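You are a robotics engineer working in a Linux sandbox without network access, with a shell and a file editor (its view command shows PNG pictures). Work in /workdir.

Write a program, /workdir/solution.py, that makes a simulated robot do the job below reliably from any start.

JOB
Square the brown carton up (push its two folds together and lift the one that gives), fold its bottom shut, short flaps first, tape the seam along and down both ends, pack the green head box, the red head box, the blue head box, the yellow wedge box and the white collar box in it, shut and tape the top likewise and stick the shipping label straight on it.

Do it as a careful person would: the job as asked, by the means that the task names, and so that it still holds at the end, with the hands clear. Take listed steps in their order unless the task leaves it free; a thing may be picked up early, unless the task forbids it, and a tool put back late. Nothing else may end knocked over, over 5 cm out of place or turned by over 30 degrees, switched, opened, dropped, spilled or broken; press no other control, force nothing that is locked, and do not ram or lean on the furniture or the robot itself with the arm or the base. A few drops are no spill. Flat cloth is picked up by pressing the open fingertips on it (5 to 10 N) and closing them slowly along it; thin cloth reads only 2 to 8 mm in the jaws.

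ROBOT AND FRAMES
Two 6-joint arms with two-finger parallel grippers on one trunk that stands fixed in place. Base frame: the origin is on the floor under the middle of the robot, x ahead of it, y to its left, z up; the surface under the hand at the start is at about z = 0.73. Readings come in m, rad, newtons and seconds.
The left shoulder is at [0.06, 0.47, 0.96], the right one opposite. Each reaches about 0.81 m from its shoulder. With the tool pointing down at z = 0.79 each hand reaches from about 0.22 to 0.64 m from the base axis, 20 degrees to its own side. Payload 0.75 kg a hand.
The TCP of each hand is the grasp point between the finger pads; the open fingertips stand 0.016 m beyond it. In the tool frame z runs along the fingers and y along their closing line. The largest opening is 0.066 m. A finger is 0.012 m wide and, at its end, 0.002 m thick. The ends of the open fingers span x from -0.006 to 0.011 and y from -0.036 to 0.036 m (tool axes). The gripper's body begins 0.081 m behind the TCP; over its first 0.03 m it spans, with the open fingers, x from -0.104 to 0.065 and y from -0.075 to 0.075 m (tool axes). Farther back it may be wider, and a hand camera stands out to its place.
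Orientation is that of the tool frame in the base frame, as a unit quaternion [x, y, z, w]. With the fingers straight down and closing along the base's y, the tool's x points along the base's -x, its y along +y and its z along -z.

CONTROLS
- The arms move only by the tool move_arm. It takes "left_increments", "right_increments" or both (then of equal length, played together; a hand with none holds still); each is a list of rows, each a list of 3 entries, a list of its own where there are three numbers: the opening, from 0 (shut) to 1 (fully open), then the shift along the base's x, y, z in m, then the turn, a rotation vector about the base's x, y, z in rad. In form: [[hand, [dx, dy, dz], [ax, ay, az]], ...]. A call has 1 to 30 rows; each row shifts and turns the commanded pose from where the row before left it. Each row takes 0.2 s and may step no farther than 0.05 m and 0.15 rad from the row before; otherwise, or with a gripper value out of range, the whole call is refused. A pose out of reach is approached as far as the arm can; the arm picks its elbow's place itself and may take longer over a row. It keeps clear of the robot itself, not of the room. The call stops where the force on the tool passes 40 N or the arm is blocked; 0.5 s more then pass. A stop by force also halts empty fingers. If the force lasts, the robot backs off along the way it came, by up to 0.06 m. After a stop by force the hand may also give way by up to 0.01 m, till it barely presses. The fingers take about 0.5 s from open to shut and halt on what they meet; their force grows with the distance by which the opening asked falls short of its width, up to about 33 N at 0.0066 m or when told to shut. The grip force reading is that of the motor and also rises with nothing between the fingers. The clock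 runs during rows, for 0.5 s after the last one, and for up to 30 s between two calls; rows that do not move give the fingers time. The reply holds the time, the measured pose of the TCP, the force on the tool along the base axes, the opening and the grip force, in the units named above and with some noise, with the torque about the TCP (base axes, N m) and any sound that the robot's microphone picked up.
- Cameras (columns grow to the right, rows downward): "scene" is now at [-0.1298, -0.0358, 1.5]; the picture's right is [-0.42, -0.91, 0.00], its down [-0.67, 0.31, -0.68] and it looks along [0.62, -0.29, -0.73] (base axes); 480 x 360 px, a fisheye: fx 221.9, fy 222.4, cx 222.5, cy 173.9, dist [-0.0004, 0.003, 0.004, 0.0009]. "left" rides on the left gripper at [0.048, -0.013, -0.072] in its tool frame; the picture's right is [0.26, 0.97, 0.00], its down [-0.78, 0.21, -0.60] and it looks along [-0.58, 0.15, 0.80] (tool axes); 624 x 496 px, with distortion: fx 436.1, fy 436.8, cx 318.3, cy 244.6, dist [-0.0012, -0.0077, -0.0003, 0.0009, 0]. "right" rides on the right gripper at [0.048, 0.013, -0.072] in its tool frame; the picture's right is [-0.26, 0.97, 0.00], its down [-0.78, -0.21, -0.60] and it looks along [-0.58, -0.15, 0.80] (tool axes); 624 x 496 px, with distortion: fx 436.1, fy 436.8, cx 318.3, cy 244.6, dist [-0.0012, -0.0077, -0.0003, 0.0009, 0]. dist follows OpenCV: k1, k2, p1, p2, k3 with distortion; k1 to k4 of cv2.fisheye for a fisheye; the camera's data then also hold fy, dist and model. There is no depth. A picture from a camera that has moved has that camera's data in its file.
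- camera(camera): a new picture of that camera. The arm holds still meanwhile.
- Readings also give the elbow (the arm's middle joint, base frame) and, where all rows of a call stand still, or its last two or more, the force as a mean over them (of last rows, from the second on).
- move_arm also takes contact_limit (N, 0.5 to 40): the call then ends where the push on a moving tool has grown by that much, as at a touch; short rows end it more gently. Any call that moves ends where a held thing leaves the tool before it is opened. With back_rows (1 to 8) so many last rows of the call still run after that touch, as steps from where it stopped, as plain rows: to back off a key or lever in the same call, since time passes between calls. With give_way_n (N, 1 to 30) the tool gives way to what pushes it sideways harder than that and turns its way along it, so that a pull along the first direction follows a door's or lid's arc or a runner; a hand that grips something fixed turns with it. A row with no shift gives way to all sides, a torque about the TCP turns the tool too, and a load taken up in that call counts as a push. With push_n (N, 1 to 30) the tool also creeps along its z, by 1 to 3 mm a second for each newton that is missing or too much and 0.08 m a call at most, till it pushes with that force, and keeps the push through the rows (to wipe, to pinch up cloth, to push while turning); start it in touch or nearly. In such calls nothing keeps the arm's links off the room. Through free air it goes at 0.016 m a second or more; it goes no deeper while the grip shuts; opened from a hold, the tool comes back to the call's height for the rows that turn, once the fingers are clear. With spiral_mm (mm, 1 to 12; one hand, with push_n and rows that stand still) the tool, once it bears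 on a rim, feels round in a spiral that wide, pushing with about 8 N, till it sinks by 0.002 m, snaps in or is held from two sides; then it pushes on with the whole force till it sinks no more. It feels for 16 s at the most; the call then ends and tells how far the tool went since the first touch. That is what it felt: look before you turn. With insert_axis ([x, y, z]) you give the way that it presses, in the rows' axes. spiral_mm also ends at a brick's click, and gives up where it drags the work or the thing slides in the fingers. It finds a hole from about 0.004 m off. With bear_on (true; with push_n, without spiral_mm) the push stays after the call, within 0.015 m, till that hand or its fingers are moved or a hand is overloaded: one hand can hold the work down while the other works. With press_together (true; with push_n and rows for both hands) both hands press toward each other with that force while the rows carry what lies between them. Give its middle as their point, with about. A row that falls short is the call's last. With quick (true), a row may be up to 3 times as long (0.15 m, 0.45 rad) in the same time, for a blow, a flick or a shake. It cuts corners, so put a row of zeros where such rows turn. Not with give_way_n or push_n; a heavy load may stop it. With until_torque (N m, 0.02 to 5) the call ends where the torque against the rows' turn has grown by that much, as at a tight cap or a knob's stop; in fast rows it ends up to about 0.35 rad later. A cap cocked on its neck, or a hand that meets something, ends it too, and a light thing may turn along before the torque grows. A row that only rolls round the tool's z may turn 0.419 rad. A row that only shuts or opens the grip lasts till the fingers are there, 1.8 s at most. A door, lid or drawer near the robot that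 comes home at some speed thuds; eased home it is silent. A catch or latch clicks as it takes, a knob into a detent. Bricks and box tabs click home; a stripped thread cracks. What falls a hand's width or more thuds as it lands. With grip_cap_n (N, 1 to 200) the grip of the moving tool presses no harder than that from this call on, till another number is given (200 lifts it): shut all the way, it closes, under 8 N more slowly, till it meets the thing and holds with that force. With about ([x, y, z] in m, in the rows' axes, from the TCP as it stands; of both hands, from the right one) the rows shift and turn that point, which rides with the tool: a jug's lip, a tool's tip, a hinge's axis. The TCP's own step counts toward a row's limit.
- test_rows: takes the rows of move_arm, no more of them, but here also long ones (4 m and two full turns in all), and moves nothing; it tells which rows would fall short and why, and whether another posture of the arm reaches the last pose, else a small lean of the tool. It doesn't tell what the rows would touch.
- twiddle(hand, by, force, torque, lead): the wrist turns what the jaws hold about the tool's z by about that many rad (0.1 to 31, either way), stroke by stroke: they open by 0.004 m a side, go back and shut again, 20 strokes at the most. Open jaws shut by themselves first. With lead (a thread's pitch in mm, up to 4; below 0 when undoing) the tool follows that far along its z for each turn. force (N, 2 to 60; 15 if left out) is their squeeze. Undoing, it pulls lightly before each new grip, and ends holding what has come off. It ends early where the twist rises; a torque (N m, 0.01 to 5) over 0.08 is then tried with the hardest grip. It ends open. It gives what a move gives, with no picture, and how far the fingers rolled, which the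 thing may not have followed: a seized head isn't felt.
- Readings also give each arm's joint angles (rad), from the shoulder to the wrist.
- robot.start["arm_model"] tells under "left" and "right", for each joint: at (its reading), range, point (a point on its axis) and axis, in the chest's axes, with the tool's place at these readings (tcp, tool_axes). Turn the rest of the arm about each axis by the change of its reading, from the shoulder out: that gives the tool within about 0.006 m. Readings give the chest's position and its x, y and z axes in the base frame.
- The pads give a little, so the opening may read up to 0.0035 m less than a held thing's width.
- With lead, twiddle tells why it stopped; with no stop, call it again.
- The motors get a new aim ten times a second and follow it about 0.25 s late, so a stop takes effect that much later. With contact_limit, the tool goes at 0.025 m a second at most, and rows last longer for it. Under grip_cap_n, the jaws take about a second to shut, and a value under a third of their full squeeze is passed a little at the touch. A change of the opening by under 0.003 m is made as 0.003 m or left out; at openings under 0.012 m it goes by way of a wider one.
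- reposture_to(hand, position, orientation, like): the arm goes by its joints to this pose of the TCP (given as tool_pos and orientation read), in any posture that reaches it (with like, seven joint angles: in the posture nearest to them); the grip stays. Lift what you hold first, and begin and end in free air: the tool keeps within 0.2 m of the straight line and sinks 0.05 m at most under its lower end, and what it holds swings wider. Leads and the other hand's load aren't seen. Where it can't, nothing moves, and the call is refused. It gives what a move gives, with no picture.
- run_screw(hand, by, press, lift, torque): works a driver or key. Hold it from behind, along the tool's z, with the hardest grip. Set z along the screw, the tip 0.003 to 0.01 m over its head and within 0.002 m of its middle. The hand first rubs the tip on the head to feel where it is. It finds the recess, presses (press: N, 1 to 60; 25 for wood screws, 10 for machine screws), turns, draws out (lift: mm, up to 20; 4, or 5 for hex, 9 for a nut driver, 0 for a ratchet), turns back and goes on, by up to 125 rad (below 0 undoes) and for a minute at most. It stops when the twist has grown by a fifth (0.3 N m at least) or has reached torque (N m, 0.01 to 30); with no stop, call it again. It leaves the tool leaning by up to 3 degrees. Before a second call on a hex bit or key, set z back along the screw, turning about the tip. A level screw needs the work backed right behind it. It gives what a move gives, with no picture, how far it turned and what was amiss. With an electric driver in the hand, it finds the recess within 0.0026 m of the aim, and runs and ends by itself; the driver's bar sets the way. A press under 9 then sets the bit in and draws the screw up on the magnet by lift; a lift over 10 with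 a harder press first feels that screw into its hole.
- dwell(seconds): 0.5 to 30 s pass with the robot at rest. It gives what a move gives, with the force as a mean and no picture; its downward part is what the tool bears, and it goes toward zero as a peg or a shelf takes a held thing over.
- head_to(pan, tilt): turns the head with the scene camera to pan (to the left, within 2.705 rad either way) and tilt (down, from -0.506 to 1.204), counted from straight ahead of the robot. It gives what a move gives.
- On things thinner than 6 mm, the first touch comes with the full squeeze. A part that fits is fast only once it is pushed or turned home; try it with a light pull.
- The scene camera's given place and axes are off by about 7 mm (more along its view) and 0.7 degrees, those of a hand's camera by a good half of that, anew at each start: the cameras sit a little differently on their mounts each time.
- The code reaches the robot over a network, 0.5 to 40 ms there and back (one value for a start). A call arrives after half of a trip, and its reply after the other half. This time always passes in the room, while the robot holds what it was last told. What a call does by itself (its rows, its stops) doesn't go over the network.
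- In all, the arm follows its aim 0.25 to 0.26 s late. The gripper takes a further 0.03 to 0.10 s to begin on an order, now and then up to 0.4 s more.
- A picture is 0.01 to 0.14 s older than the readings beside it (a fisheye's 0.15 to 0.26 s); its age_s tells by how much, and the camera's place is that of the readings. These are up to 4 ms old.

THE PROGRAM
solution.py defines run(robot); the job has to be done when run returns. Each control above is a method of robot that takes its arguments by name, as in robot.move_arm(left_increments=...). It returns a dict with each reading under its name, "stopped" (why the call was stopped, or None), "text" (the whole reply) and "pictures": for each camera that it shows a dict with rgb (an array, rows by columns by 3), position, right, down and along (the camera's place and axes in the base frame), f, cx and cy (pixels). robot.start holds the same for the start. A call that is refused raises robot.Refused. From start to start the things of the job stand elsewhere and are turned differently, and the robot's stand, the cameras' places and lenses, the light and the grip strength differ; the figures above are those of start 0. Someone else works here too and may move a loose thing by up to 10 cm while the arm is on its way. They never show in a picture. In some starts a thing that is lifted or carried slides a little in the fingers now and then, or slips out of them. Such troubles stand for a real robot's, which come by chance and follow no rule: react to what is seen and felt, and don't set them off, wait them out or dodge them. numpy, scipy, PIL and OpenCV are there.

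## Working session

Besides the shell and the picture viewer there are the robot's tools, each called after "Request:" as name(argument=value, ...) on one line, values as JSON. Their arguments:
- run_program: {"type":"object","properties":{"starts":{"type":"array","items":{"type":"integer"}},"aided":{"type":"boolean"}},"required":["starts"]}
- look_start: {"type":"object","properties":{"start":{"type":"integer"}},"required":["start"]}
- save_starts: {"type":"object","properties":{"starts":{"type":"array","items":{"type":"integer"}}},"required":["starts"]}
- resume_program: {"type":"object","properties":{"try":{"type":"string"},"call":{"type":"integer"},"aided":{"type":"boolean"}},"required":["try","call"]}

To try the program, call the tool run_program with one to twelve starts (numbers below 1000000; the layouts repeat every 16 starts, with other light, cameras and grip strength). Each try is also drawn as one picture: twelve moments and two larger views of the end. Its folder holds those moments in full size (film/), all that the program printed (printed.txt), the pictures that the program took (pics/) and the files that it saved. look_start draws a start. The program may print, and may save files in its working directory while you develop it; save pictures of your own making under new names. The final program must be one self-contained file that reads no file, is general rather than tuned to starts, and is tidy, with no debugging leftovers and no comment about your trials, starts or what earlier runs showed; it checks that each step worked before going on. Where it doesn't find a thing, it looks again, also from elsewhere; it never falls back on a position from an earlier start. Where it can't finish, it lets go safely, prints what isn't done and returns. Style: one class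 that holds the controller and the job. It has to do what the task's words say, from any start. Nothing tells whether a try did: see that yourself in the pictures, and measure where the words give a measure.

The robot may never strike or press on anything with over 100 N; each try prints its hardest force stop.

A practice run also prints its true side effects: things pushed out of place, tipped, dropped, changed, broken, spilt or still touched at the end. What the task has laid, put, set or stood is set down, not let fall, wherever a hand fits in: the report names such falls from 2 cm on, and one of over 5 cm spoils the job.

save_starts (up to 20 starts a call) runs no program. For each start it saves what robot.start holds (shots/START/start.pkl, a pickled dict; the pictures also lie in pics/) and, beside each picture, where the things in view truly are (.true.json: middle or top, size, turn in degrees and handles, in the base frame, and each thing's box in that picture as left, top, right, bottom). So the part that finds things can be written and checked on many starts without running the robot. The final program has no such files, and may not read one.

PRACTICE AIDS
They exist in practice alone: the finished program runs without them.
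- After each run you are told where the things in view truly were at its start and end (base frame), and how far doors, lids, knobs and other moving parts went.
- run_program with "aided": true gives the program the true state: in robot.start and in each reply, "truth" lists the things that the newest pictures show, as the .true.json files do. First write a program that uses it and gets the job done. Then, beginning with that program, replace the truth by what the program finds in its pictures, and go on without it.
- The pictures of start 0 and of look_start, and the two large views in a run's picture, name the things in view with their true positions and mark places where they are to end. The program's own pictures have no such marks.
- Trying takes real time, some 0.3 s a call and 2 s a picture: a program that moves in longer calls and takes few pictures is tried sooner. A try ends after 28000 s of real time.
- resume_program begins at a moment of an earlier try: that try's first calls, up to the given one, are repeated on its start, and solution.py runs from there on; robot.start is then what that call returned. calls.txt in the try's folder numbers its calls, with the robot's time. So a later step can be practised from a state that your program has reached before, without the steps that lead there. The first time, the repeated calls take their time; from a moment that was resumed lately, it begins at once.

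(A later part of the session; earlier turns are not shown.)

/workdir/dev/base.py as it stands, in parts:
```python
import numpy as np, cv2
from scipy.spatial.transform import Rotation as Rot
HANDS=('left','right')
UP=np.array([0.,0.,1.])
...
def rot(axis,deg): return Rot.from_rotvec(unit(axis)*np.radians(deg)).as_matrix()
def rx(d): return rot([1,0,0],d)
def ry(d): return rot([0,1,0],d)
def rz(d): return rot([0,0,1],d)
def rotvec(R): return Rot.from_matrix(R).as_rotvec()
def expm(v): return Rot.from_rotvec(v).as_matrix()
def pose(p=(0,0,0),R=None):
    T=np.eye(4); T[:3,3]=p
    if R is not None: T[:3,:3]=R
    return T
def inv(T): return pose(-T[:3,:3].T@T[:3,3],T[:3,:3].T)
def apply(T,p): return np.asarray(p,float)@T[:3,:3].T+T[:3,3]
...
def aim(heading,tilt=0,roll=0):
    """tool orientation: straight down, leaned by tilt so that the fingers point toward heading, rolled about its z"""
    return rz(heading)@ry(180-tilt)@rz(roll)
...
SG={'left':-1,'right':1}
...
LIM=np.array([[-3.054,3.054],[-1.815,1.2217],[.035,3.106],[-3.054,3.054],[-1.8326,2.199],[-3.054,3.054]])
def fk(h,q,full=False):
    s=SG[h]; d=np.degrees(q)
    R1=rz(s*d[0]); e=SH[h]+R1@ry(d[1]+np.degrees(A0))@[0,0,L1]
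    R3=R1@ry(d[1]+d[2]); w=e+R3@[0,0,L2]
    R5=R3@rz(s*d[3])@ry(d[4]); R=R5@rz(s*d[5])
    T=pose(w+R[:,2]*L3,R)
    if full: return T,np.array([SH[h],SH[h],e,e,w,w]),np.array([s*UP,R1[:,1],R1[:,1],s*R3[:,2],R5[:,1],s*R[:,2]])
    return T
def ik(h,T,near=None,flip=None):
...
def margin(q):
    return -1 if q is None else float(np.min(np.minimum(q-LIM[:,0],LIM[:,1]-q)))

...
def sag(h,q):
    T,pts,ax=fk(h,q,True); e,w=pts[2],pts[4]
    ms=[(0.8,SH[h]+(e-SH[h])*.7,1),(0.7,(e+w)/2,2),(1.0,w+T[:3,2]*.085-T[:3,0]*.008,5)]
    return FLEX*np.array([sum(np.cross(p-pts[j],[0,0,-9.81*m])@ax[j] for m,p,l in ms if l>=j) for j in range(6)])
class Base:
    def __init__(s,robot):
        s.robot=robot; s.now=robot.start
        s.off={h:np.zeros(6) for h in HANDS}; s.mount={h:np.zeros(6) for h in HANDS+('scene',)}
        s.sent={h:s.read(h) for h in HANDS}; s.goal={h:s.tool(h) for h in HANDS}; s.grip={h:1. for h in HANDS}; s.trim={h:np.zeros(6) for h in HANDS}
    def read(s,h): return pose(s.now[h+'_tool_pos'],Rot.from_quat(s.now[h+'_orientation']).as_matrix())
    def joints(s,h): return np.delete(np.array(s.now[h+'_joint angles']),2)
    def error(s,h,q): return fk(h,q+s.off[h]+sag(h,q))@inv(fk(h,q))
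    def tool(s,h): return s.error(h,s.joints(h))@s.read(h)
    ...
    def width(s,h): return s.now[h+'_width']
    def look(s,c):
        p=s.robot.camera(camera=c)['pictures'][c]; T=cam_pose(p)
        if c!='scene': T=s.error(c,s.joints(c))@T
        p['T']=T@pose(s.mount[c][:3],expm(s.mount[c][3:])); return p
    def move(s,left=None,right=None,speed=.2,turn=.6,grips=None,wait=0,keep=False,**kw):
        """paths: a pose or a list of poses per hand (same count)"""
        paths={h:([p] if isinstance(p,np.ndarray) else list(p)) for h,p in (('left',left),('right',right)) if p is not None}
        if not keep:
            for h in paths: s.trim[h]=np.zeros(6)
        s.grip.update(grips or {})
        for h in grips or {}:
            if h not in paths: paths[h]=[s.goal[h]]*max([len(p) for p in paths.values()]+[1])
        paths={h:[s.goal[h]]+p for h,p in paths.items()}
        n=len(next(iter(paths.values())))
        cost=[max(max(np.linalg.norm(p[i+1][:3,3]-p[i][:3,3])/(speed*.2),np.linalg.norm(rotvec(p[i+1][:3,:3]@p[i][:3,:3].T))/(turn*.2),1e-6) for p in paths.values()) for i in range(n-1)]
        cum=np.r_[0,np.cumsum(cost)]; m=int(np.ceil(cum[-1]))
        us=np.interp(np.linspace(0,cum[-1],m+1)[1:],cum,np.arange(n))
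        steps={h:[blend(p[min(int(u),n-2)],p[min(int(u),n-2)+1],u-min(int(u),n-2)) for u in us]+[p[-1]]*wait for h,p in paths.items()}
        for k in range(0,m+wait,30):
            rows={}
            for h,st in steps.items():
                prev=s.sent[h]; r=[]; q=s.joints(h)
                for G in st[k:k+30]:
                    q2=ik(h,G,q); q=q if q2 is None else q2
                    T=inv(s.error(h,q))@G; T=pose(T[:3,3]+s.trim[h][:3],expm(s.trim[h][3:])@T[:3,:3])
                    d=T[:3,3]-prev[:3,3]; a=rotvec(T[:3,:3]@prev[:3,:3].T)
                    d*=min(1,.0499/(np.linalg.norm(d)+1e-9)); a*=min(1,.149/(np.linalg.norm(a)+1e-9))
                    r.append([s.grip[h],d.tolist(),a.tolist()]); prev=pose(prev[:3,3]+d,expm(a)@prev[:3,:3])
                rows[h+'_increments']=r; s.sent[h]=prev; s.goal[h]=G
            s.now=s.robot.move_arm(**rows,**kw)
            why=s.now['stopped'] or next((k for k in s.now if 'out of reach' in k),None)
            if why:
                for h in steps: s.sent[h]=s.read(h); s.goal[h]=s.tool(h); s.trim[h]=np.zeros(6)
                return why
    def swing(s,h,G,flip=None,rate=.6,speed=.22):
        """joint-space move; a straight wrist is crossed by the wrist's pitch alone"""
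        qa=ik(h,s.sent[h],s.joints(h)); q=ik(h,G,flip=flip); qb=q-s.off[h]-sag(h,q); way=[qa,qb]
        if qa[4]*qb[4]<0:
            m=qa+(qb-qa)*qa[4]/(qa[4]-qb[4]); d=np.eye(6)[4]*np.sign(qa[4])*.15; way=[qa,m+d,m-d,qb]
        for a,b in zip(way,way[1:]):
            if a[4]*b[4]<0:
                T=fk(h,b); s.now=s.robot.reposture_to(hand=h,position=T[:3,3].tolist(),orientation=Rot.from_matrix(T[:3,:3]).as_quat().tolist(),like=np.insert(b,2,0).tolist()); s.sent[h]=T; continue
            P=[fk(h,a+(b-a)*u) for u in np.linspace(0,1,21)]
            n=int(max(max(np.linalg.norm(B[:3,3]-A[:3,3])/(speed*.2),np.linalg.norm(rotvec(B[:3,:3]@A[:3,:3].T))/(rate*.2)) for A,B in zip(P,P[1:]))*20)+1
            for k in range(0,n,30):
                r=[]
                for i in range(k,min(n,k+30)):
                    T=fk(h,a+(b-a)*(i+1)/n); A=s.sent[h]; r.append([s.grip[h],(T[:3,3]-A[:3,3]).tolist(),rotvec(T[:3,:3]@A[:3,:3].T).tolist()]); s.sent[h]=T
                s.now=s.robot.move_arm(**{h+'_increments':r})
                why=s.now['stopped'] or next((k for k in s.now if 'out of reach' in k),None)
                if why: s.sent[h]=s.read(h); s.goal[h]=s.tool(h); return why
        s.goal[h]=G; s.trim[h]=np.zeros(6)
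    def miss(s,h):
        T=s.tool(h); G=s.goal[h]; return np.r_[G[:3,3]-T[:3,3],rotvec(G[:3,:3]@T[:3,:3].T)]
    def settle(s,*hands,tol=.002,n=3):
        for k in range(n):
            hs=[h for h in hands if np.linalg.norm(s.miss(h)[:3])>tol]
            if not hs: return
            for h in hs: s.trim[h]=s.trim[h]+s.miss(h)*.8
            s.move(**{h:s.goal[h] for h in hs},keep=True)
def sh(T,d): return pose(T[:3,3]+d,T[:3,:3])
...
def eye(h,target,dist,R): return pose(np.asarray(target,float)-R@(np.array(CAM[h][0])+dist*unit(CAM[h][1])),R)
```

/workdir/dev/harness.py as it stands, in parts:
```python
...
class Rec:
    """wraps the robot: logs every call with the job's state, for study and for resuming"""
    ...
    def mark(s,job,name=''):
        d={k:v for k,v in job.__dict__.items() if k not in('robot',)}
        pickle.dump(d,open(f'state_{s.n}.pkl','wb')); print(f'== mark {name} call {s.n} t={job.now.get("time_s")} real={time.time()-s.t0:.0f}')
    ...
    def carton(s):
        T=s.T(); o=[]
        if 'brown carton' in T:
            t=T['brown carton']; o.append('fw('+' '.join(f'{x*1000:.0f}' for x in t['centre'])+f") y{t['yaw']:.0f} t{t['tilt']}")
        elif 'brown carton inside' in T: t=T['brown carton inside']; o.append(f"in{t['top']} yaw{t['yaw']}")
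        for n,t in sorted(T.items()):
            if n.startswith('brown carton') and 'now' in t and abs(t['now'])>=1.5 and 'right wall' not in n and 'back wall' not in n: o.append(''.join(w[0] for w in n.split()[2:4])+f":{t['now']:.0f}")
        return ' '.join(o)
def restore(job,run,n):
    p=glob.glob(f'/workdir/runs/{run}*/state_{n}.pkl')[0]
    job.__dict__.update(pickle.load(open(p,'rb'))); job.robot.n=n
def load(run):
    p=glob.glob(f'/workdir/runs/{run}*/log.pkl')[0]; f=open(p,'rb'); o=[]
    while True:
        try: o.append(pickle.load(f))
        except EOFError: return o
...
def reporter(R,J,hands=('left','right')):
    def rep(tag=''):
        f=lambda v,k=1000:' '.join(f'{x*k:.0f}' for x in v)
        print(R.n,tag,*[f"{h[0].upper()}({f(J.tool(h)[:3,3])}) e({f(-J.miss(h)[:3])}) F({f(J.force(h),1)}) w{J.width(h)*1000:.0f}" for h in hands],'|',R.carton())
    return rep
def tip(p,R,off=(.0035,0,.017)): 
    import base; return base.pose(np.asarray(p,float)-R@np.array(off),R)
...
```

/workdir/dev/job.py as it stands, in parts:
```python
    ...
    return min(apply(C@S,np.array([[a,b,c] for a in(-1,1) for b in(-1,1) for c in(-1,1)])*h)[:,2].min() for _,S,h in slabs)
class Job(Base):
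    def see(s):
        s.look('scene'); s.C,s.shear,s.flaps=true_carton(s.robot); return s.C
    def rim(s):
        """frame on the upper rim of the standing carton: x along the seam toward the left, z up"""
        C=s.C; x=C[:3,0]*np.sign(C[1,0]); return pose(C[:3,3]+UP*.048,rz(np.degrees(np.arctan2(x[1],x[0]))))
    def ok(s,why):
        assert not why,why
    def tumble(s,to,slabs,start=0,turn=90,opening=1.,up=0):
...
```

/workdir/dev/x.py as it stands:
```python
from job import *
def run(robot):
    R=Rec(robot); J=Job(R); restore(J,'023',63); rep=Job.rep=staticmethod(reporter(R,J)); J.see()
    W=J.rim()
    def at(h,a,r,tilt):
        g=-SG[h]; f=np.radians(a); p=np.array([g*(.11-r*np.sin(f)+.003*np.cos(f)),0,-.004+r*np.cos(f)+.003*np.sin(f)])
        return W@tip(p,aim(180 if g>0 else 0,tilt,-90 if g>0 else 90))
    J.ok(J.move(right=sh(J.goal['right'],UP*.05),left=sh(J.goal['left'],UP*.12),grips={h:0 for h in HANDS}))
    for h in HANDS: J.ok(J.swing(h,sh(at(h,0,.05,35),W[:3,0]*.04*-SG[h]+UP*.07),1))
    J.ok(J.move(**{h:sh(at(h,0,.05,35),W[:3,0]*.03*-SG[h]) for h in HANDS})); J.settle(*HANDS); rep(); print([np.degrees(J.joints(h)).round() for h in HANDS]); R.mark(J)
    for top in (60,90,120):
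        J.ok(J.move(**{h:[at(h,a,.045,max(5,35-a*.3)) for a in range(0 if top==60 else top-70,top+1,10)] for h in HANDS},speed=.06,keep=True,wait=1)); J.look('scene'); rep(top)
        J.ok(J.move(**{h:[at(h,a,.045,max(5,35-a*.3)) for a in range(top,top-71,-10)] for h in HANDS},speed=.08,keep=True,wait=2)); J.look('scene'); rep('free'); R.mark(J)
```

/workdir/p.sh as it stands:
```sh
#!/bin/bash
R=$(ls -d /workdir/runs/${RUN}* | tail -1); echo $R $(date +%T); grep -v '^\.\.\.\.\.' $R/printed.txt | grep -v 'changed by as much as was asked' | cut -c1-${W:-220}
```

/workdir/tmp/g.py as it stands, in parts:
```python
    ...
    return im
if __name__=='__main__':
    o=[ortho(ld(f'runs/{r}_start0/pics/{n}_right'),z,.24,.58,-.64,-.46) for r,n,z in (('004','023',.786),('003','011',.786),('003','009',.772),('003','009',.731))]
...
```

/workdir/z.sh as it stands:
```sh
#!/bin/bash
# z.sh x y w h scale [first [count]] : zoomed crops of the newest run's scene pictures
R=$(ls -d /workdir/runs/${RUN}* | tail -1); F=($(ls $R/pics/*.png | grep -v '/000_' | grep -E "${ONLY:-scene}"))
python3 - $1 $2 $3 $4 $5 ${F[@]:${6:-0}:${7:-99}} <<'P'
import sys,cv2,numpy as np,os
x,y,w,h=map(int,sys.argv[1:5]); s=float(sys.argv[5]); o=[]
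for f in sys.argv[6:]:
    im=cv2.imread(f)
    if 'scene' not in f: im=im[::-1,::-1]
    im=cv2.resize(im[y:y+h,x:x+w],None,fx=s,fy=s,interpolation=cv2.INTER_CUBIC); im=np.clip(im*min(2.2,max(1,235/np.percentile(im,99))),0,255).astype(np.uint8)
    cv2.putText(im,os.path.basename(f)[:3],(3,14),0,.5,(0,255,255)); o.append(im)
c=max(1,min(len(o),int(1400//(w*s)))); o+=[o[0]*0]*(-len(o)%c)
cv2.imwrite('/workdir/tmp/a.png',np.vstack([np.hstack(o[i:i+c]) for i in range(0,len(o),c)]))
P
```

Request:
resume_program(try="runs/023_start0", call=63, aided=true)

```text
start 0: the program crashed; ended at 99 s after 2 calls; force stops 0; side effects: none; picture: runs/024_start0/film.png
truly, at the start (base frame, m): brown carton middle [0.355, -0.14, 0.732], turned -90.0 degrees; green head box middle [0.464, 0.138, 0.745], turned -101.0 degrees; brown carton inside top [0.313, -0.14, 0.808], turned -90.0 degrees; red head box middle [0.269, 0.167, 0.746], turned -108.0 degrees; blue head box middle [0.437, 0.229, 0.747], turned -171.0 degrees; yellow wedge box middle [0.625, 0.069, 0.745], turned 177.0 degrees; white collar box middle [0.55, 0.196, 0.744], turned 10.0 degrees; shipping label middle [0.585, -0.045, 0.805], turned -90.0 degrees; brown carton left wall middle [0.355, -0.105, 0.738], turned to 2.0 degrees (shut 90.0, open 0.0); brown carton left bottom flap middle [0.273, -0.105, 0.738], turned to 0.0 degrees (shut 90.0, open 0.0); brown carton front bottom flap middle [0.269, -0.14, 0.732], turned to 0.0 degrees (shut 90.0, open 0.0); brown carton left top flap middle [0.437, -0.105, 0.738], turned to 0.0 degrees (shut 90.0, open 0.0); brown carton back bottom flap middle [0.269, -0.29, 0.741], turned to 0.0 degrees (shut 90.0, open 0.0); brown carton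 back wall middle [0.355, -0.29, 0.741], turned to 178.0 degrees (shut 90.0, open 0.0); brown carton front top flap middle [0.441, -0.14, 0.732], turned to 0.0 degrees (shut 90.0, open 0.0); brown carton back top flap middle [0.441, -0.29, 0.741], turned to 0.0 degrees (shut 90.0, open 0.0)
truly, at the end (base frame, m): brown carton middle [0.278, -0.036, 0.854], turned -98.0 degrees; green head box middle [0.464, 0.138, 0.745], turned -101.0 degrees; brown carton inside top [0.354, -0.047, 0.896], turned -98.0 degrees; red head box middle [0.269, 0.167, 0.746], turned -108.0 degrees; blue head box middle [0.437, 0.229, 0.747], turned -171.0 degrees; yellow wedge box middle [0.625, 0.069, 0.745], turned 177.0 degrees; white collar box middle [0.55, 0.196, 0.744], turned 10.0 degrees; shipping label middle [0.585, -0.045, 0.805], turned -90.0 degrees; brown carton right bottom flap middle [0.339, -0.156, 0.936], turned to 0.2 degrees (shut 90.0, open 0.0); brown carton left bottom flap middle [0.37, 0.066, 0.936], turned to 0.0 degrees (shut 90.0, open 0.0); brown carton back bottom flap middle [0.431, -0.054, 0.94], turned to 0.0 degrees (shut 90.0, open 0.0); brown carton left wall middle [0.37, 0.066, 0.854], turned to 91.2 degrees (shut 90.0, open 0.0); brown carton right wall middle [0.339, -0.156, 0.854], turned to 91.2 degrees (shut 90.0, open 0.0); brown carton front bottom flap middle [0.279, -0.036, 0.94], turned to 0.8 degrees (shut 90.0, open 0.0); brown carton back wall middle [0.431, -0.054, 0.854], turned to 88.8 degrees (shut 90.0, open 0.0); brown carton left top flap middle [0.37, 0.066, 0.772], turned to 0.0 degrees (shut 90.0, open 0.0)
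truly, parts that move: brown carton left wall turns from 90 (shut) to 0 (open) degrees: 2 at the start, 2 to 135.1 on the way, 91.2 at the end; brown carton left bottom flap turns from 90 (shut) to 0 (open) degrees: 0 at the start, 0 to 0 on the way, 0 at the end; brown carton front bottom flap turns from 90 (shut) to 0 (open) degrees: 0 at the start, 0 to 0.8 on the way, 0.8 at the end; brown carton left top flap turns from 90 (shut) to 0 (open) degrees: 0 at the start, 0 to 0 on the way, 0 at the end; brown carton back bottom flap turns from 90 (shut) to 0 (open) degrees: 0 at the start, 0 to 0 on the way, 0 at the end; brown carton back wall turns from 90 (shut) to 0 (open) degrees: 178 at the start, 45 to 178 on the way, 88.8 at the end; brown carton front top flap turns from 90 (shut) to 0 (open) degrees: 0 at the start, 0 to 0.1 on the way, 0.1 at the end; brown carton back top flap turns from 90 (shut) to 0 (open) degrees: 0 at the start, 0 to 0 on the way, 0 at the end
   [65] right hand SHORT: row 1 (row 1: joint 5 at its end ; short by 0.023 m and 0.017 rad)
..................................................................................................................................................................................................................................................................................................................................................................................................................................................................................................................................................................................................................................................................................................................................................................................................................................................................................................................................................................................................................................................................................................................................................................................................................................................................................................................................................................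..........................................................................................................................................................................................
Traceback (most recent call last):
  File "solution.py", line 5, in run
    try: x.run(robot)
         ~~~~~^^^^^^^
  File "/workdir/dev/x.py", line 8, in run
    J.ok(J.move(right=sh(J.goal['right'],UP*.05),left=sh(J.goal['left'],UP*.12),grips={h:0 for h in HANDS}))
    ~~~~^^^^^^^^^^^^^^^^^^^^^^^^^^^^^^^^^^^^^^^^^^^^^^^^^^^^^^^^^^^^^^^^^^^^^^^^^^^^^^^^^^^^^^^^^^^^^^^^^^^^
  File "/workdir/dev/job.py", line 15, in ok
    assert not why,why
           ^^^^^^^
AssertionError: right hand out of reach, approached as far as the arm can
```

```bash
cd /workdir; ./z.sh 100 80 220 200 1.5 1
```

```text
(no output)
```

View /workdir/tmp/a.png

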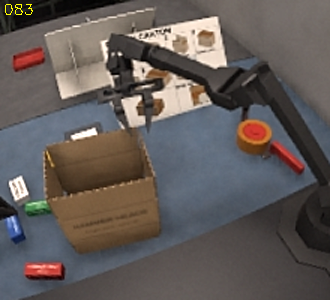

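```bash
cd /workdir; python3 - <<'E'
s=open('dev/base.py').read()
s=s.replace('''def rx(d): return rot([1,0,0],d)
def ry(d): return rot([0,1,0],d)
def rz(d): return rot([0,0,1],d)''','''def cs(d): return math.cos(math.radians(d)),math.sin(math.radians(d))
def rx(d): c,s=cs(d); return np.array([[1,0,0],[0,c,-s],[0,s,c]])
def ry(d): c,s=cs(d); return np.array([[c,0,s],[0,1,0],[-s,0,c]])
def rz(d): c,s=cs(d); return np.array([[c,-s,0],[s,c,0],[0,0,1]])''').replace('import numpy as np, cv2','import numpy as np, cv2, math')
a=s.index('    def swing'); b=s.index('    def miss')
s=s[:a]+'''    def swing(s,h,G,flip=None,**kw):
        q=ik(h,G,flip=flip); return s.travel(h,[ik(h,s.sent[h],s.joints(h)),q-s.off[h]-sag(h,q)],G,**kw)
    def travel(s,h,way,G,rate=.65,speed=.22):
        """joint-space move; a straight wrist is crossed by the wrist's pitch alone"""
        qs=[way[0]]
        for b in way[1:]:
            a=qs[-1]
            if a[4]*b[4]<0:
                m=a+(b-a)*a[4]/(a[4]-b[4]); d=np.eye(6)[4]*np.sign(a[4])*.15; qs+=[m+d,m-d]
            qs.append(b)
        rows=[]
        def flush():
            while rows:
                s.now=s.robot.move_arm(**{h+'_increments':rows[:30]}); del rows[:30]
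                why=s.now['stopped'] or next((k for k in s.now if 'out of reach' in k),None)
                if why: s.sent[h]=s.read(h); s.goal[h]=s.tool(h); return why
        s.trim[h]=np.zeros(6)
        for a,b in zip(qs,qs[1:]):
            if a[4]*b[4]<0:
                why=flush()
                if why: return why
                T=fk(h,b); s.now=s.robot.reposture_to(hand=h,position=T[:3,3].tolist(),orientation=Rot.from_matrix(T[:3,:3]).as_quat().tolist(),like=np.insert(b,2,0).tolist()); s.sent[h]=T; continue
            P=[fk(h,a+(b-a)*u) for u in np.linspace(0,1,21)]
            n=int(max(np.abs(b-a).max()/.2,20*max(max(np.linalg.norm(B[:3,3]-A[:3,3])/(speed*.2),np.linalg.norm(rotvec(B[:3,:3]@A[:3,:3].T))/(rate*.2)) for A,B in zip(P,P[1:]))))+1
            for i in range(n):
                T=fk(h,a+(b-a)*(i+1)/n); A=s.sent[h]; rows.append([s.grip[h],(T[:3,3]-A[:3,3]).tolist(),rotvec(T[:3,:3]@A[:3,:3].T).tolist()]); s.sent[h]=T
        s.goal[h]=G; return flush()
    def obstacles(s): return list(ROOM)
    def clearance(s,h):
        o=OTHER[h]; boxes=s.obstacles(); Ti=np.array([inv(T) for T,_ in boxes]); H=np.array([b for _,b in boxes])
        Po,ro=body(o,s.joints(o)+s.off[o],s.width(o),s.load[o]); w=max(s.width(h),s.grip[h]*.066)
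        def gap(q):
            P,r=body(h,q,w,s.load[h]); d=np.abs(np.einsum('bij,nj->bni',Ti[:,:3,:3],P)+Ti[:,None,:3,3])-H[:,None]
            a=(np.linalg.norm(np.maximum(d,0),axis=2)+np.minimum(d.max(2),0)-r).min()
            return min(a,(np.linalg.norm(P[:,None]-Po,axis=2)-r[:,None]-ro).min()-.01)
        return gap
    def go(s,h,G,flip=1,room=.025,**kw):
        qa=ik(h,s.sent[h],s.joints(h)); qa=(s.joints(h) if qa is None else qa); qb=ik(h,G,flip=flip)
        assert margin(qb)>0,('unreachable',h,G[:3,3],qb if qb is None else np.degrees(qb))
        shift=lambda q:s.off[h]+sag(h,q)
        way=plan(qa+shift(qa),qb,s.clearance(h),room); assert way,('no way',h)
        return s.travel(h,[qa]+[q-shift(q) for q in way[1:]],G,**kw)
'''+s[b:]
s=s.replace("s.robot=robot; s.now=robot.start","s.robot=robot; s.now=robot.start; s.load={h:None for h in HANDS}")
s=s.replace("class Base:",'''OTHER={'left':'right','right':'left'}
def span(lo,hi): lo,hi=np.array(lo),np.array(hi); return pose((lo+hi)/2),(hi-lo)/2
ROOM=[span((-1,-2,0),(2,2,.73)),span((-1,-.6,0),(.168,.6,.83)),span((-1,-.2,0),(-.03,.2,1.7))]
FINGER=np.array([[.0035,.002,.011,.006],[.002,.006,-.005,.01],[0,.011,-.025,.015],[-.003,.016,-.05,.02]])
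PALM=np.array([[x,y,-.095,.022] for x in(-.02,.01) for y in(-.055,-.028,0,.028,.055)]+[[-.085,0,-.108,.034],[-.05,0,-.12,.025],[.05,.013,-.08,.018],[.05,-.013,-.08,.018],[0,0,-.135,.04],[0,0,-.17,.04],[0,0,-.2,.045]])
def hand_balls(width):
    f=FINGER+[0,width/2,0,0]; return np.vstack([f,f*[1,-1,1,1],PALM])
def body(h,q,width,load=None):
    T,pts,_=fk(h,q,True); b=hand_balls(width) if load is None else np.vstack([hand_balls(width),load])
    u=np.linspace(0,1,7)[:-1,None]
    return np.vstack([apply(T,b[:,:3]),pts[2]+u*(pts[4]-pts[2]),pts[0]+u[4:]*(pts[2]-pts[0])]),np.r_[b[:,3],[.055,.045,.04,.04,.04,.04,.05,.05]]
STRIDE=np.array([1,1,.8,.45,.45,.3])
def plan(qa,qb,gap,room):
    """a joint-space way that keeps its distance; near the ends as much as they allow"""
    ga,gb=gap(qa),gap(qb); dist=lambda a,b:np.linalg.norm((a-b)*STRIDE,axis=-1)
    def free(a,b):
        for u in np.linspace(0,1,int(dist(a,b)/.03)+2)[1:]:
            q=a+(b-a)*u
            if gap(q)<min(room,ga-.002+.08*dist(q,qa),gb-.002+.08*dist(q,qb)): return False
        return True
    if free(qa,qb): return [qa,qb]
    rng=np.random.default_rng(0); trees=[([qa],[0]),([qb],[0])]
    for it in range(3000):
        q=qa+(qb-qa)*rng.random()+rng.normal(size=6)*(.25+it*.001)/STRIDE**.5; q=np.clip(q,LIM[:,0]+.1,LIM[:,1]-.1)
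        if qa[4]*qb[4]>0 and q[4]*np.sign(qa[4])<.3 or abs(q[4])<.3: continue
        ends=[]
        for nodes,parents in trees:
            i=int(dist(np.array(nodes),q).argmin()); near=nodes[i]+(q-nodes[i])*min(1,.15/dist(nodes[i],q))
            if free(nodes[i],q): nodes.append(q); parents.append(i); ends.append(len(nodes)-1)
            elif abs(near[4])>.15 and free(nodes[i],near): nodes.append(near); parents.append(i)
        if len(ends)==2: break
    else: return None
    halves=[]
    for (nodes,parents),i in zip(trees,ends):
        halves.append([nodes[i]])
        while i: i=parents[i]; halves[-1].append(nodes[i])
    way=halves[0][::-1]+halves[1][1:]
    for _ in range(25):
        u,v=np.sort(rng.random(2))*(len(way)-1); i,j=int(u),int(v); a=way[i]+(way[i+1]-way[i])*(u-i); b=way[j]+(way[j+1]-way[j])*(v-j)
        if i<j and min(abs(a[4]),abs(b[4]))>.15 and free(a,b): way=way[:i+1]+[a,b]+way[j+1:]
    out=[way[0]]; i=0
    while i<len(way)-1:
        i=next((j for j in range(len(way)-1,i+1,-1) if free(way[i],way[j])),i+1); out.append(way[i])
    return out
class Base:''')
open('dev/base.py','w').write(s)
s=open('dev/job.py').read()
s=s.replace("class Job(Base):","""def bounds(C,slabs):
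    P=np.vstack([apply(S,np.array([[a,b,c] for a in(-1,1) for b in(-1,1) for c in(-1,1)])*h) for _,S,h in slabs]); T,h=span(P.min(0),P.max(0)); return C@T,h
class Job(Base):
    def obstacles(s):
        return ROOM+[bounds(s.C,vis.carton(s.shear,s.flaps)),span((.5,-.12,.7),(.66,.03,.81)),span((.62,-.7,.7),(.9,-.2,1.0)),span((.2,.05,.7),(.7,.35,.77))]+([] if s.load['right'] is not None else [span((.24,-.63,.7),(.58,-.48,.79))])""")
open('dev/job.py','w').write(s)
E
cat > dev/dry.py <<'E'
"""ideal-kinematics stand-in for the robot: python3 dev/dry.py  (uses the restore(...) in x.py)"""
import sys,re,os,copy; sys.dont_write_bytecode=True; sys.path.insert(0,'/workdir/dev')
from base import *
import harness
class Dry:
    class Refused(Exception): pass
    def __init__(s,run,n):
        import pickle,glob
        st=pickle.load(open(glob.glob(f'/workdir/runs/{run}*/state_{n}.pkl')[0],'rb')); s.state=dict(st['now']); s.cmd=dict(st['sent']); s.pics={}
        for k,name,kw,r in harness.load(run):
            if k<=n:
                s.pics.update(r.get('pictures') or {})
                if 'truth' in r: s.state['truth']=r['truth']
        s.start=s.state
    def q(s,h): return np.delete(np.array(s.state[h+'_joint angles']),2)
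    def put(s,h,T,q):
        s.state=dict(s.state); s.cmd[h]=T; s.state[h+'_tool_pos']=T[:3,3]; s.state[h+'_orientation']=Rot.from_matrix(T[:3,:3]).as_quat(); s.state[h+'_joint angles']=np.insert(q,2,0); s.state['stopped']=None; s.state['text']=''
    def move_arm(s,**kw):
        for h in HANDS:
            for i,(g,d,a) in enumerate(kw.get(h+'_increments',[])):
                assert np.linalg.norm(d)<=.05 and np.linalg.norm(a)<=.15,(d,a)
                T=pose(s.cmd[h][:3,3]+d,expm(a)@s.cmd[h][:3,:3]); q0=s.q(h); q=ik(h,T,q0,np.sign(q0[4]))
                assert margin(q)>0,('DRY out of reach',h,i,T[:3,3],None if q is None else np.degrees(q).round())
                if np.abs(q-q0).max()>.6: print('DRY jump',h,np.degrees(q0).round(),np.degrees(q).round())
                s.put(h,T,q); s.state[h+'_width']=g*.066
        return s.state
    def reposture_to(s,hand,position,orientation,like):
        T=pose(position,Rot.from_quat(orientation).as_matrix()); s.put(hand,T,ik(hand,T,np.delete(like,2))); return s.state
    def camera(s,camera): return dict(s.state,text='',pictures={camera:dict(s.pics.get(camera) or dict(position=np.zeros(3),right=[1,0,0],down=[0,1,0],along=[0,0,1]))})
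    def dwell(s,**kw): return s.state
    def head_to(s,**kw): return s.state
if __name__=='__main__':
    run,n=re.search(r"restore\(J,'(\w+)',(\d+)\)",open('/workdir/dev/x.py').read()).groups()
    os.makedirs('/tmp/dry',exist_ok=True); os.chdir('/tmp/dry'); import x,io,contextlib
    b=io.StringIO()
    try:
        with contextlib.redirect_stdout(b): x.run(Dry(run,int(n)))
        print('dry ok')
    finally: print('\n'.join(l for l in b.getvalue().split('\n') if 'DRY' in l or l.startswith('#') or len(sys.argv)>1))
E
python3 - <<'E'
s=open('/workdir/dev/x.py').read()
s=s.replace("J.ok(J.move(right=sh(J.goal['right'],UP*.05),left=sh(J.goal['left'],UP*.12),grips={h:0 for h in HANDS}))","J.grip={h:0 for h in HANDS}").replace("J.swing(h,sh(at(h,0,.05,35),W[:3,0]*.04*-SG[h]+UP*.07),1)","J.go(h,sh(at(h,0,.05,35),W[:3,0]*.03*-SG[h]))")
open('/workdir/dev/x.py','w').write(s)
E
time python3 dev/dry.py v | cut -c1-200
```

```text
dry ok
67  L(379 106 962) e(0 0 -0) F(2 -1 -2) w0 R(337 -197 962) e(0 -0 -0) F(-7 -5 -1) w0 | C(355 -45 854) x(14 99 0) z(-0 0 -100) sh91.2 
[array([37., 16., 95., 37., 57., 12.]), array([ 31.,  -3., 121.,  40.,  46.,  20.])]
== mark  call 67 t=97.5 real=0
69 60 L(369 31 939) e(0 0 -0) F(2 -1 -2) w0 R(347 -122 939) e(0 -0 -0) F(-7 -5 -1) w0 | C(355 -45 854) x(14 99 0) z(-0 0 -100) sh91.2 
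71 free L(376 85 955) e(0 0 -0) F(2 -1 -2) w0 R(340 -176 955) e(0 -0 -0) F(-7 -5 -1) w0 | C(355 -45 854) x(14 99 0) z(-0 0 -100) sh91.2 
== mark  call 71 t=97.5 real=0
73 90 L(367 21 918) e(0 0 -0) F(2 -1 -2) w0 R(349 -112 918) e(0 -0 -0) F(-7 -5 -1) w0 | C(355 -45 854) x(14 99 0) z(-0 0 -100) sh91.2 
75 free L(373 59 956) e(0 0 -0) F(2 -1 -2) w0 R(344 -150 956) e(0 -0 -0) F(-7 -5 -1) w0 | C(355 -45 854) x(14 99 0) z(-0 0 -100) sh91.2 
== mark  call 75 t=97.5 real=0
77 120 L(368 25 895) e(0 0 -0) F(2 -1 -2) w0 R(348 -116 895) e(0 -0 -0) F(-7 -5 -1) w0 | C(355 -45 854) x(14 99 0) z(-0 0 -100) sh91.2 
79 free L(370 37 945) e(0 0 -0) F(2 -1 -2) w0 R(347 -128 945) e(0 -0 -0) F(-7 -5 -1) w0 | C(355 -45 854) x(14 99 0) z(-0 0 -100) sh91.2 
== mark  call 79 t=97.5 real=1

real	0m2.213s
user	0m2.007s
sys	0m0.210s
```

```bash
cd /workdir; python3 - <<'E'
s=open('/workdir/dev/x.py').read()
s=s[:s.index('    for top in')]+'''    P=lambda h,A,r=.04:[at(h,a,r,np.interp(a,[0,90,130],[35,22,8])) for a in A]
    for a0,top in ((0,45),(0,90)):
        J.ok(J.move(**{h:P(h,range(a0,top+1,15)) for h in HANDS},speed=.06,keep=True,wait=1)); J.look('scene'); rep(top)
        J.ok(J.move(**{h:P(h,range(top,-11,-10)) for h in HANDS},speed=.08,keep=True,wait=2)); J.look('scene'); rep('free')
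    R.mark(J)
    for h,top in (('right',120),('left',140)):
        J.ok(J.move(**{h:P(h,range(0,top+1,10))},speed=.06,keep=True,wait=1)); J.look('scene'); rep(top)
        J.ok(J.move(**{h:P(h,range(top,-11,-10))},speed=.08,keep=True,wait=2)); J.look('scene'); rep('free'); R.mark(J)
'''
open('/workdir/dev/x.py','w').write(s)
E
python3 dev/dry.py
```

```text
dry ok
```

Request:
resume_program(try="runs/023_start0", call=63, aided=true)

```text
start 0: the program ran to its end; ended at 122 s after 23 calls; force stops 0; side effects: none; picture: runs/025_start0/film.png
truly, at the start (base frame, m): brown carton middle [0.355, -0.14, 0.732], turned -90.0 degrees; green head box middle [0.464, 0.138, 0.745], turned -101.0 degrees; brown carton inside top [0.313, -0.14, 0.808], turned -90.0 degrees; red head box middle [0.269, 0.167, 0.746], turned -108.0 degrees; blue head box middle [0.437, 0.229, 0.747], turned -171.0 degrees; yellow wedge box middle [0.625, 0.069, 0.745], turned 177.0 degrees; white collar box middle [0.55, 0.196, 0.744], turned 10.0 degrees; shipping label middle [0.585, -0.045, 0.805], turned -90.0 degrees; brown carton left wall middle [0.355, -0.105, 0.738], turned to 2.0 degrees (shut 90.0, open 0.0); brown carton left bottom flap middle [0.273, -0.105, 0.738], turned to 0.0 degrees (shut 90.0, open 0.0); brown carton front bottom flap middle [0.269, -0.14, 0.732], turned to 0.0 degrees (shut 90.0, open 0.0); brown carton left top flap middle [0.437, -0.105, 0.738], turned to 0.0 degrees (shut 90.0, open 0.0); brown carton back bottom flap middle [0.269, -0.29, 0.741], turned to 0.0 degrees (shut 90.0, open 0.0); brown carton back wall middle [0.355, -0.29, 0.741], turned to 178.0 degrees (shut 90.0, open 0.0); brown carton front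 top flap middle [0.441, -0.14, 0.732], turned to 0.0 degrees (shut 90.0, open 0.0); brown carton back top flap middle [0.441, -0.29, 0.741], turned to 0.0 degrees (shut 90.0, open 0.0)
truly, at the end (base frame, m): brown carton middle [0.281, -0.015, 0.854], turned -97.0 degrees; green head box middle [0.464, 0.138, 0.745], turned -101.0 degrees; brown carton inside top [0.357, -0.025, 0.896], turned -97.0 degrees; red head box middle [0.269, 0.167, 0.746], turned -108.0 degrees; blue head box middle [0.437, 0.229, 0.747], turned -171.0 degrees; yellow wedge box middle [0.625, 0.069, 0.745], turned 177.0 degrees; white collar box middle [0.55, 0.196, 0.744], turned 10.0 degrees; shipping label middle [0.585, -0.045, 0.805], turned -90.0 degrees; brown carton left bottom flap middle [0.365, 0.049, 0.914], turned to 65.8 degrees (shut 90.0, open 0.0); brown carton right bottom flap middle [0.348, -0.108, 0.92], turned to 55.4 degrees (shut 90.0, open 0.0); brown carton left wall middle [0.37, 0.083, 0.854], turned to 87.4 degrees (shut 90.0, open 0.0); brown carton right wall middle [0.343, -0.139, 0.854], turned to 87.4 degrees (shut 90.0, open 0.0); brown carton front bottom flap middle [0.281, -0.015, 0.94], turned to 0.3 degrees (shut 90.0, open 0.0); brown carton back bottom flap middle [0.434, -0.041, 0.94], turned to -1.4 degrees (shut 90.0, open 0.0); brown carton back wall middle [0.433, -0.04, 0.854], turned to 92.6 degrees (shut 90.0, open 0.0); brown carton left top flap middle [0.37, 0.083, 0.772], turned to -0.0 degrees (shut 90.0, open 0.0)
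truly, parts that move: brown carton left wall turns from 90 (shut) to 0 (open) degrees: 2 at the start, 2 to 91.2 on the way, 87.4 at the end; brown carton left bottom flap turns from 90 (shut) to 0 (open) degrees: 0 at the start, 0 to 129.2 on the way, 65.8 at the end; brown carton front bottom flap turns from 90 (shut) to 0 (open) degrees: 0 at the start, 0 to 0.8 on the way, 0.3 at the end; brown carton left top flap turns from 90 (shut) to 0 (open) degrees: 0 at the start, 0 to 0 on the way, -0 at the end; brown carton back bottom flap turns from 90 (shut) to 0 (open) degrees: 0 at the start, -1.5 to 0 on the way, -1.4 at the end; brown carton back wall turns from 90 (shut) to 0 (open) degrees: 178 at the start, 88.8 to 178 on the way, 92.6 at the end; brown carton front top flap turns from 90 (shut) to 0 (open) degrees: 0 at the start, 0 to 0 on the way, 0 at the end; brown carton back top flap turns from 90 (shut) to 0 (open) degrees: 0 at the start, 0 to 0 on the way, 0 at the end
0 -100) sh87.5 rb13 lb10
76 90 L(375 38 917) e(6 8 0) F(-3 8 6) w0 R(348 -127 920) e(1 -6 3) F(-2 -5 4) w0 | C(355 -46 854) x(12 99 -0) z(-0 -0 -100) sh87.5 rb84 lb82
78 free L(371 80 938) e(-5 -3 -13) F(5 -4 -0) w0 R(337 -171 949) e(-3 3 -2) F(3 1 0) w0 | C(351 -46 854) x(10 99 0) z(-0 0 -100) sh87.3 rb41 lb40
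== mark  call 78 t=112.8 real=32
80 120 L(371 80 938) e(-5 -3 -13) F(4 -4 -0) w0 R(345 -122 903) e(-2 -0 6) F(-2 -0 4) w0 | C(353 -43 854) x(11 99 0) z(-0 0 -100) sh87.4 rb111 lb40
82 free L(371 81 938) e(-5 -2 -13) F(3 -3 -1) w0 R(337 -171 950) e(-3 3 -1) F(3 3 0) w0 | C(353 -42 854) x(12 99 0) z(0 0 -100) sh87.4 rb56 lb40
== mark  call 82 t=117.3 real=42
84 140 L(366 37 887) e(-3 -2 1) F(-3 3 4) w0 R(337 -172 950) e(-3 2 -1) F(2 2 -1) w0 | C(355 -42 859) x(11 99 -4) z(-1 -4 -100) sh87.3 rb56 lb129
86 free L(372 81 940) e(-4 -2 -11) F(4 -3 -0) w0 R(337 -172 950) e(-3 2 -1) F(3 2 -0) w0 | C(357 -28 854) x(12 99 -0) z(-0 0 -100) sh87.4 rb55 lb66
== mark  call 86 t=122.2 real=51
............................................................................................................................................................................................................................................................................................................................................................................................................................................................................................................................................................................................................................................................................................................................................................................................................................................................................................................................................................................................................................................................................................................................................................................................................................................................................................................................................................................................................................................................................................................................................................
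```

```bash
cd /workdir; ./z.sh 100 100 200 180 1.4 2
```

```text
(no output)
```

View /workdir/tmp/a.png

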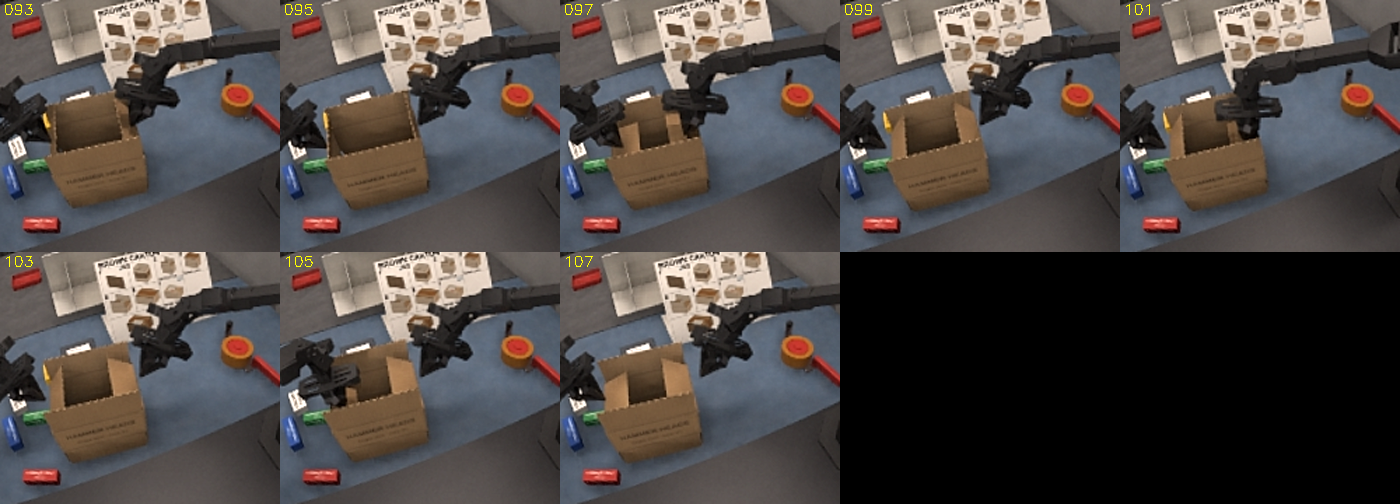

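```bash
cd /workdir; cat >> dev/job.py <<'E'
    def short(s,h,a,r=.04):
        g=-SG[h]; f=np.radians(a); p=np.array([g*(.11-r*np.sin(f)+.003*np.cos(f)),0,-.004+r*np.cos(f)+.003*np.sin(f)])
        return s.W@tip(p,aim(180 if g>0 else 0,np.interp(a,[0,90,130],[35,22,8]),-90 if g>0 else 90))
    def long(s,h,side,a,r=.06,x=0.):
        g=-SG[h]; f=np.radians(a); p=np.array([x,side*(.075-r*np.sin(f)+.006*np.cos(f)),r*np.cos(f)+.003*np.sin(f)])
        return s.W@tip(p,aim(180 if g>0 else 0,45,0))
E
cat > dev/x.py <<'E'
from job import *
def run(robot):
    R=Rec(robot); J=Job(R); restore(J,'025',86); rep=Job.rep=staticmethod(reporter(R,J)); J.see(); J.W=J.rim()
    h='right'
    for t in (0,30,60):
        J.ok(J.move(right=[J.short(h,a) for a in range(20,121,10)],speed=.08,keep=True,wait=1))
        for k in range(t//30): R.dwell(seconds=30)
        J.look('scene'); rep(t)
        J.ok(J.move(right=[J.short(h,a) for a in range(120,9,-10)],speed=.08,keep=True,wait=2)); J.see(); rep('free')
    R.mark(J); J.W=J.rim(); S={'left':-1,'right':1}
    for h in HANDS: J.ok(J.go(h,sh(J.long(h,S[h],-20),UP*.04)))
    J.ok(J.move(**{h:J.long(h,S[h],-15) for h in HANDS})); J.settle(*HANDS); rep(); R.mark(J)
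    for a in (15,30,45,70,92):
        J.ok(J.move(**{h:[J.long(h,S[h],b) for b in (a-12,a-6,a)] for h in HANDS},speed=.04,keep=True,wait=1)); J.look('scene'); rep(a)
    R.mark(J)
E
python3 dev/dry.py
```

```text
dry ok
```

Request:
resume_program(try="runs/025_start0", call=86, aided=true)

```text
start 0: the program crashed; ended at 244 s after 28 calls; force stops 1, the hardest at 40 N; side effects: order carton back bottom is still touched; order carton front bottom is still touched; picture: runs/026_start0/film.png
truly, at the start (base frame, m): brown carton middle [0.355, -0.14, 0.732], turned -90.0 degrees; green head box middle [0.464, 0.138, 0.745], turned -101.0 degrees; brown carton inside top [0.313, -0.14, 0.808], turned -90.0 degrees; red head box middle [0.269, 0.167, 0.746], turned -108.0 degrees; blue head box middle [0.437, 0.229, 0.747], turned -171.0 degrees; yellow wedge box middle [0.625, 0.069, 0.745], turned 177.0 degrees; white collar box middle [0.55, 0.196, 0.744], turned 10.0 degrees; shipping label middle [0.585, -0.045, 0.805], turned -90.0 degrees; brown carton left wall middle [0.355, -0.105, 0.738], turned to 2.0 degrees (shut 90.0, open 0.0); brown carton left bottom flap middle [0.273, -0.105, 0.738], turned to 0.0 degrees (shut 90.0, open 0.0); brown carton front bottom flap middle [0.269, -0.14, 0.732], turned to 0.0 degrees (shut 90.0, open 0.0); brown carton left top flap middle [0.437, -0.105, 0.738], turned to 0.0 degrees (shut 90.0, open 0.0); brown carton back bottom flap middle [0.269, -0.29, 0.741], turned to 0.0 degrees (shut 90.0, open 0.0); brown carton back wall middle [0.355, -0.29, 0.741], turned to 178.0 degrees (shut 90.0, open 0.0); brown carton front top flap middle [0.441, -0.14, 0.732], turned to 0.0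 degrees (shut 90.0, open 0.0); brown carton back top flap middle [0.441, -0.29, 0.741], turned to 0.0 degrees (shut 90.0, open 0.0)
truly, at the end (base frame, m): brown carton middle [0.296, 0.003, 0.854], turned -88.0 degrees; green head box middle [0.468, 0.158, 0.745], turned -109.0 degrees; red head box middle [0.269, 0.167, 0.746], turned -108.0 degrees; blue head box middle [0.437, 0.229, 0.747], turned -171.0 degrees; yellow wedge box middle [0.625, 0.069, 0.745], turned 177.0 degrees; white collar box middle [0.55, 0.196, 0.744], turned 10.0 degrees; shipping label middle [0.585, -0.045, 0.805], turned -90.0 degrees; brown carton front bottom flap middle [0.301, 0.003, 0.94], turned to 6.2 degrees (shut 90.0, open 0.0); brown carton back bottom flap middle [0.446, 0.007, 0.94], turned to 6.0 degrees (shut 90.0, open 0.0); brown carton left bottom flap middle [0.371, 0.082, 0.914], turned to 66.2 degrees (shut 90.0, open 0.0); brown carton back wall middle [0.45, 0.007, 0.854], turned to 90.2 degrees (shut 90.0, open 0.0); brown carton left wall middle [0.37, 0.117, 0.854], turned to 89.8 degrees (shut 90.0, open 0.0); brown carton front top flap middle [0.296, 0.003, 0.768], turned to -0.6 degrees (shut 90.0, open 0.0); brown carton left top flap middle [0.37, 0.115, 0.772], turned to 2.2 degrees (shut 90.0, open 0.0); label feeder middle [0.611, -0.045, 0.767], turned -90.0 degrees
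truly, parts that move: brown carton left wall turns from 90 (shut) to 0 (open) degrees: 2 at the start, 2 to 91.2 on the way, 89.8 at the end; brown carton left bottom flap turns from 90 (shut) to 0 (open) degrees: 0 at the start, 0 to 129.2 on the way, 66.2 at the end; brown carton front bottom flap turns from 90 (shut) to 0 (open) degrees: 0 at the start, 0 to 6.7 on the way, 6.2 at the end; brown carton left top flap turns from 90 (shut) to 0 (open) degrees: 0 at the start, 0 to 2.2 on the way, 2.2 at the end; brown carton back bottom flap turns from 90 (shut) to 0 (open) degrees: 0 at the start, -1.5 to 7 on the way, 6 at the end; brown carton back wall turns from 90 (shut) to 0 (open) degrees: 178 at the start, 88.8 to 178 on the way, 90.2 at the end; brown carton front top flap turns from 90 (shut) to 0 (open) degrees: 0 at the start, -0.6 to 0.6 on the way, -0.6 at the end; brown carton back top flap turns from 90 (shut) to 0 (open) degrees: 0 at the start, 0 to 0.9 on the way, 0.6 at the end
n the tool passed its limit at 40 N (the readings are from after the stop); the commanded pose is now the measured one
.................................................................................................................................................................................................................................................................................................................................................................................................................................................................................................................................................................................................................................................................................................................................................................................................................................................................................................................................................................................................................................................................................................................................................................................................................................................................................................................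...........................................................................................................................................................................................................................................
Traceback (most recent call last):
  File "solution.py", line 5, in run
    try: x.run(robot)
         ~~~~~^^^^^^^
  File "/workdir/dev/x.py", line 14, in run
    J.ok(J.move(**{h:[J.long(h,S[h],b) for b in (a-12,a-6,a)] for h in HANDS},speed=.04,keep=True,wait=1)); J.look('scene'); rep(a)
    ~~~~^^^^^^^^^^^^^^^^^^^^^^^^^^^^^^^^^^^^^^^^^^^^^^^^^^^^^^^^^^^^^^^^^^^^^^^^^^^^^^^^^^^^^^^^^^^^^^^^^^
  File "/workdir/dev/job.py", line 19, in ok
    assert not why,why
           ^^^^^^^
AssertionError: stopped in row 5 (right hand): the force on the tool passed its limit at 40 N (the readings are from after the stop); the commanded pose is now the measured one
```

```bash
cd /workdir; ./p.sh | cut -c1-12,75-200; ./z.sh 100 100 200 180 1.4 7
```

```text
/workdir/run
89 0 L(372 8-2 -1 3) w0 | C(358 -27 854) x(12 99 0) z(0 0 -100) sh87.5 rb112 lb66
91 free L(37) F(3 3 -0) w0 | C(358 -26 854) x(12 99 0) z(0 0 -100) sh87.4 rb59 lb66
94 30 L(372 F(-3 -4 4) w0 | C(359 -25 854) x(13 99 -0) z(-0 -0 -100) sh87.4 rb112 lb66
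96 free L(37 F(4 2 0) w0 | C(358 -26 854) x(13 99 -0) z(-0 -0 -100) sh87.3 rb67 lb66
100 60 L(372(-4 -3 4) w0 | C(360 -24 854) x(13 99 -0) z(-0 -0 -100) sh87.4 rb114 lb66
102 free L(3 F(3 3 -0) w0 | C(359 -24 854) x(13 99 0) z(-0 0 -100) sh87.4 rb68 lb66
== mark  cal
107  L(456 - 1 2) w0 | C(361 -24 854) x(13 99 -0) z(-0 -0 -100) sh87.5 rb68 lb66
== mark  cal
109 15 L(443F(-9 -5 4) w0 | C(365 -17 854) x(9 100 0) z(-0 0 -100) sh89.8 fb6 rb68 bb7 lb66
111 30 L(444F(-15 -8 9) w0 | C(366 -10 854) x(5 100 0) z(0 0 -100) sh89.8 fb6 rb68 bb7 lb66
113 45 L(446F(-20 -12 17) w0 | C(369 -3 854) x(1 100 0) z(0 0 -100) sh89.8 fb7 rb68 bb7 lb66
   [114] stosed its limit at 40 N (the readings are from after the stop); the commanded pose is now the measured one
Traceback (m
  File "<fro
  File "<fro
  File "/opt
    got = ru
  File "solu
    try: x.r
         ~~~
  File "/wor
    J.ok(J.mDS},speed=.04,keep=True,wait=1)); J.look('scene'); rep(a)
    ~~~~^^^^^^^^^^^^^^^^^^^^^^^^^^^^^^^^^^^^
  File "/wor
    assert n
           ^
AssertionErrd its limit at 40 N (the readings are from after the stop); the commanded pose is now the measured one
```

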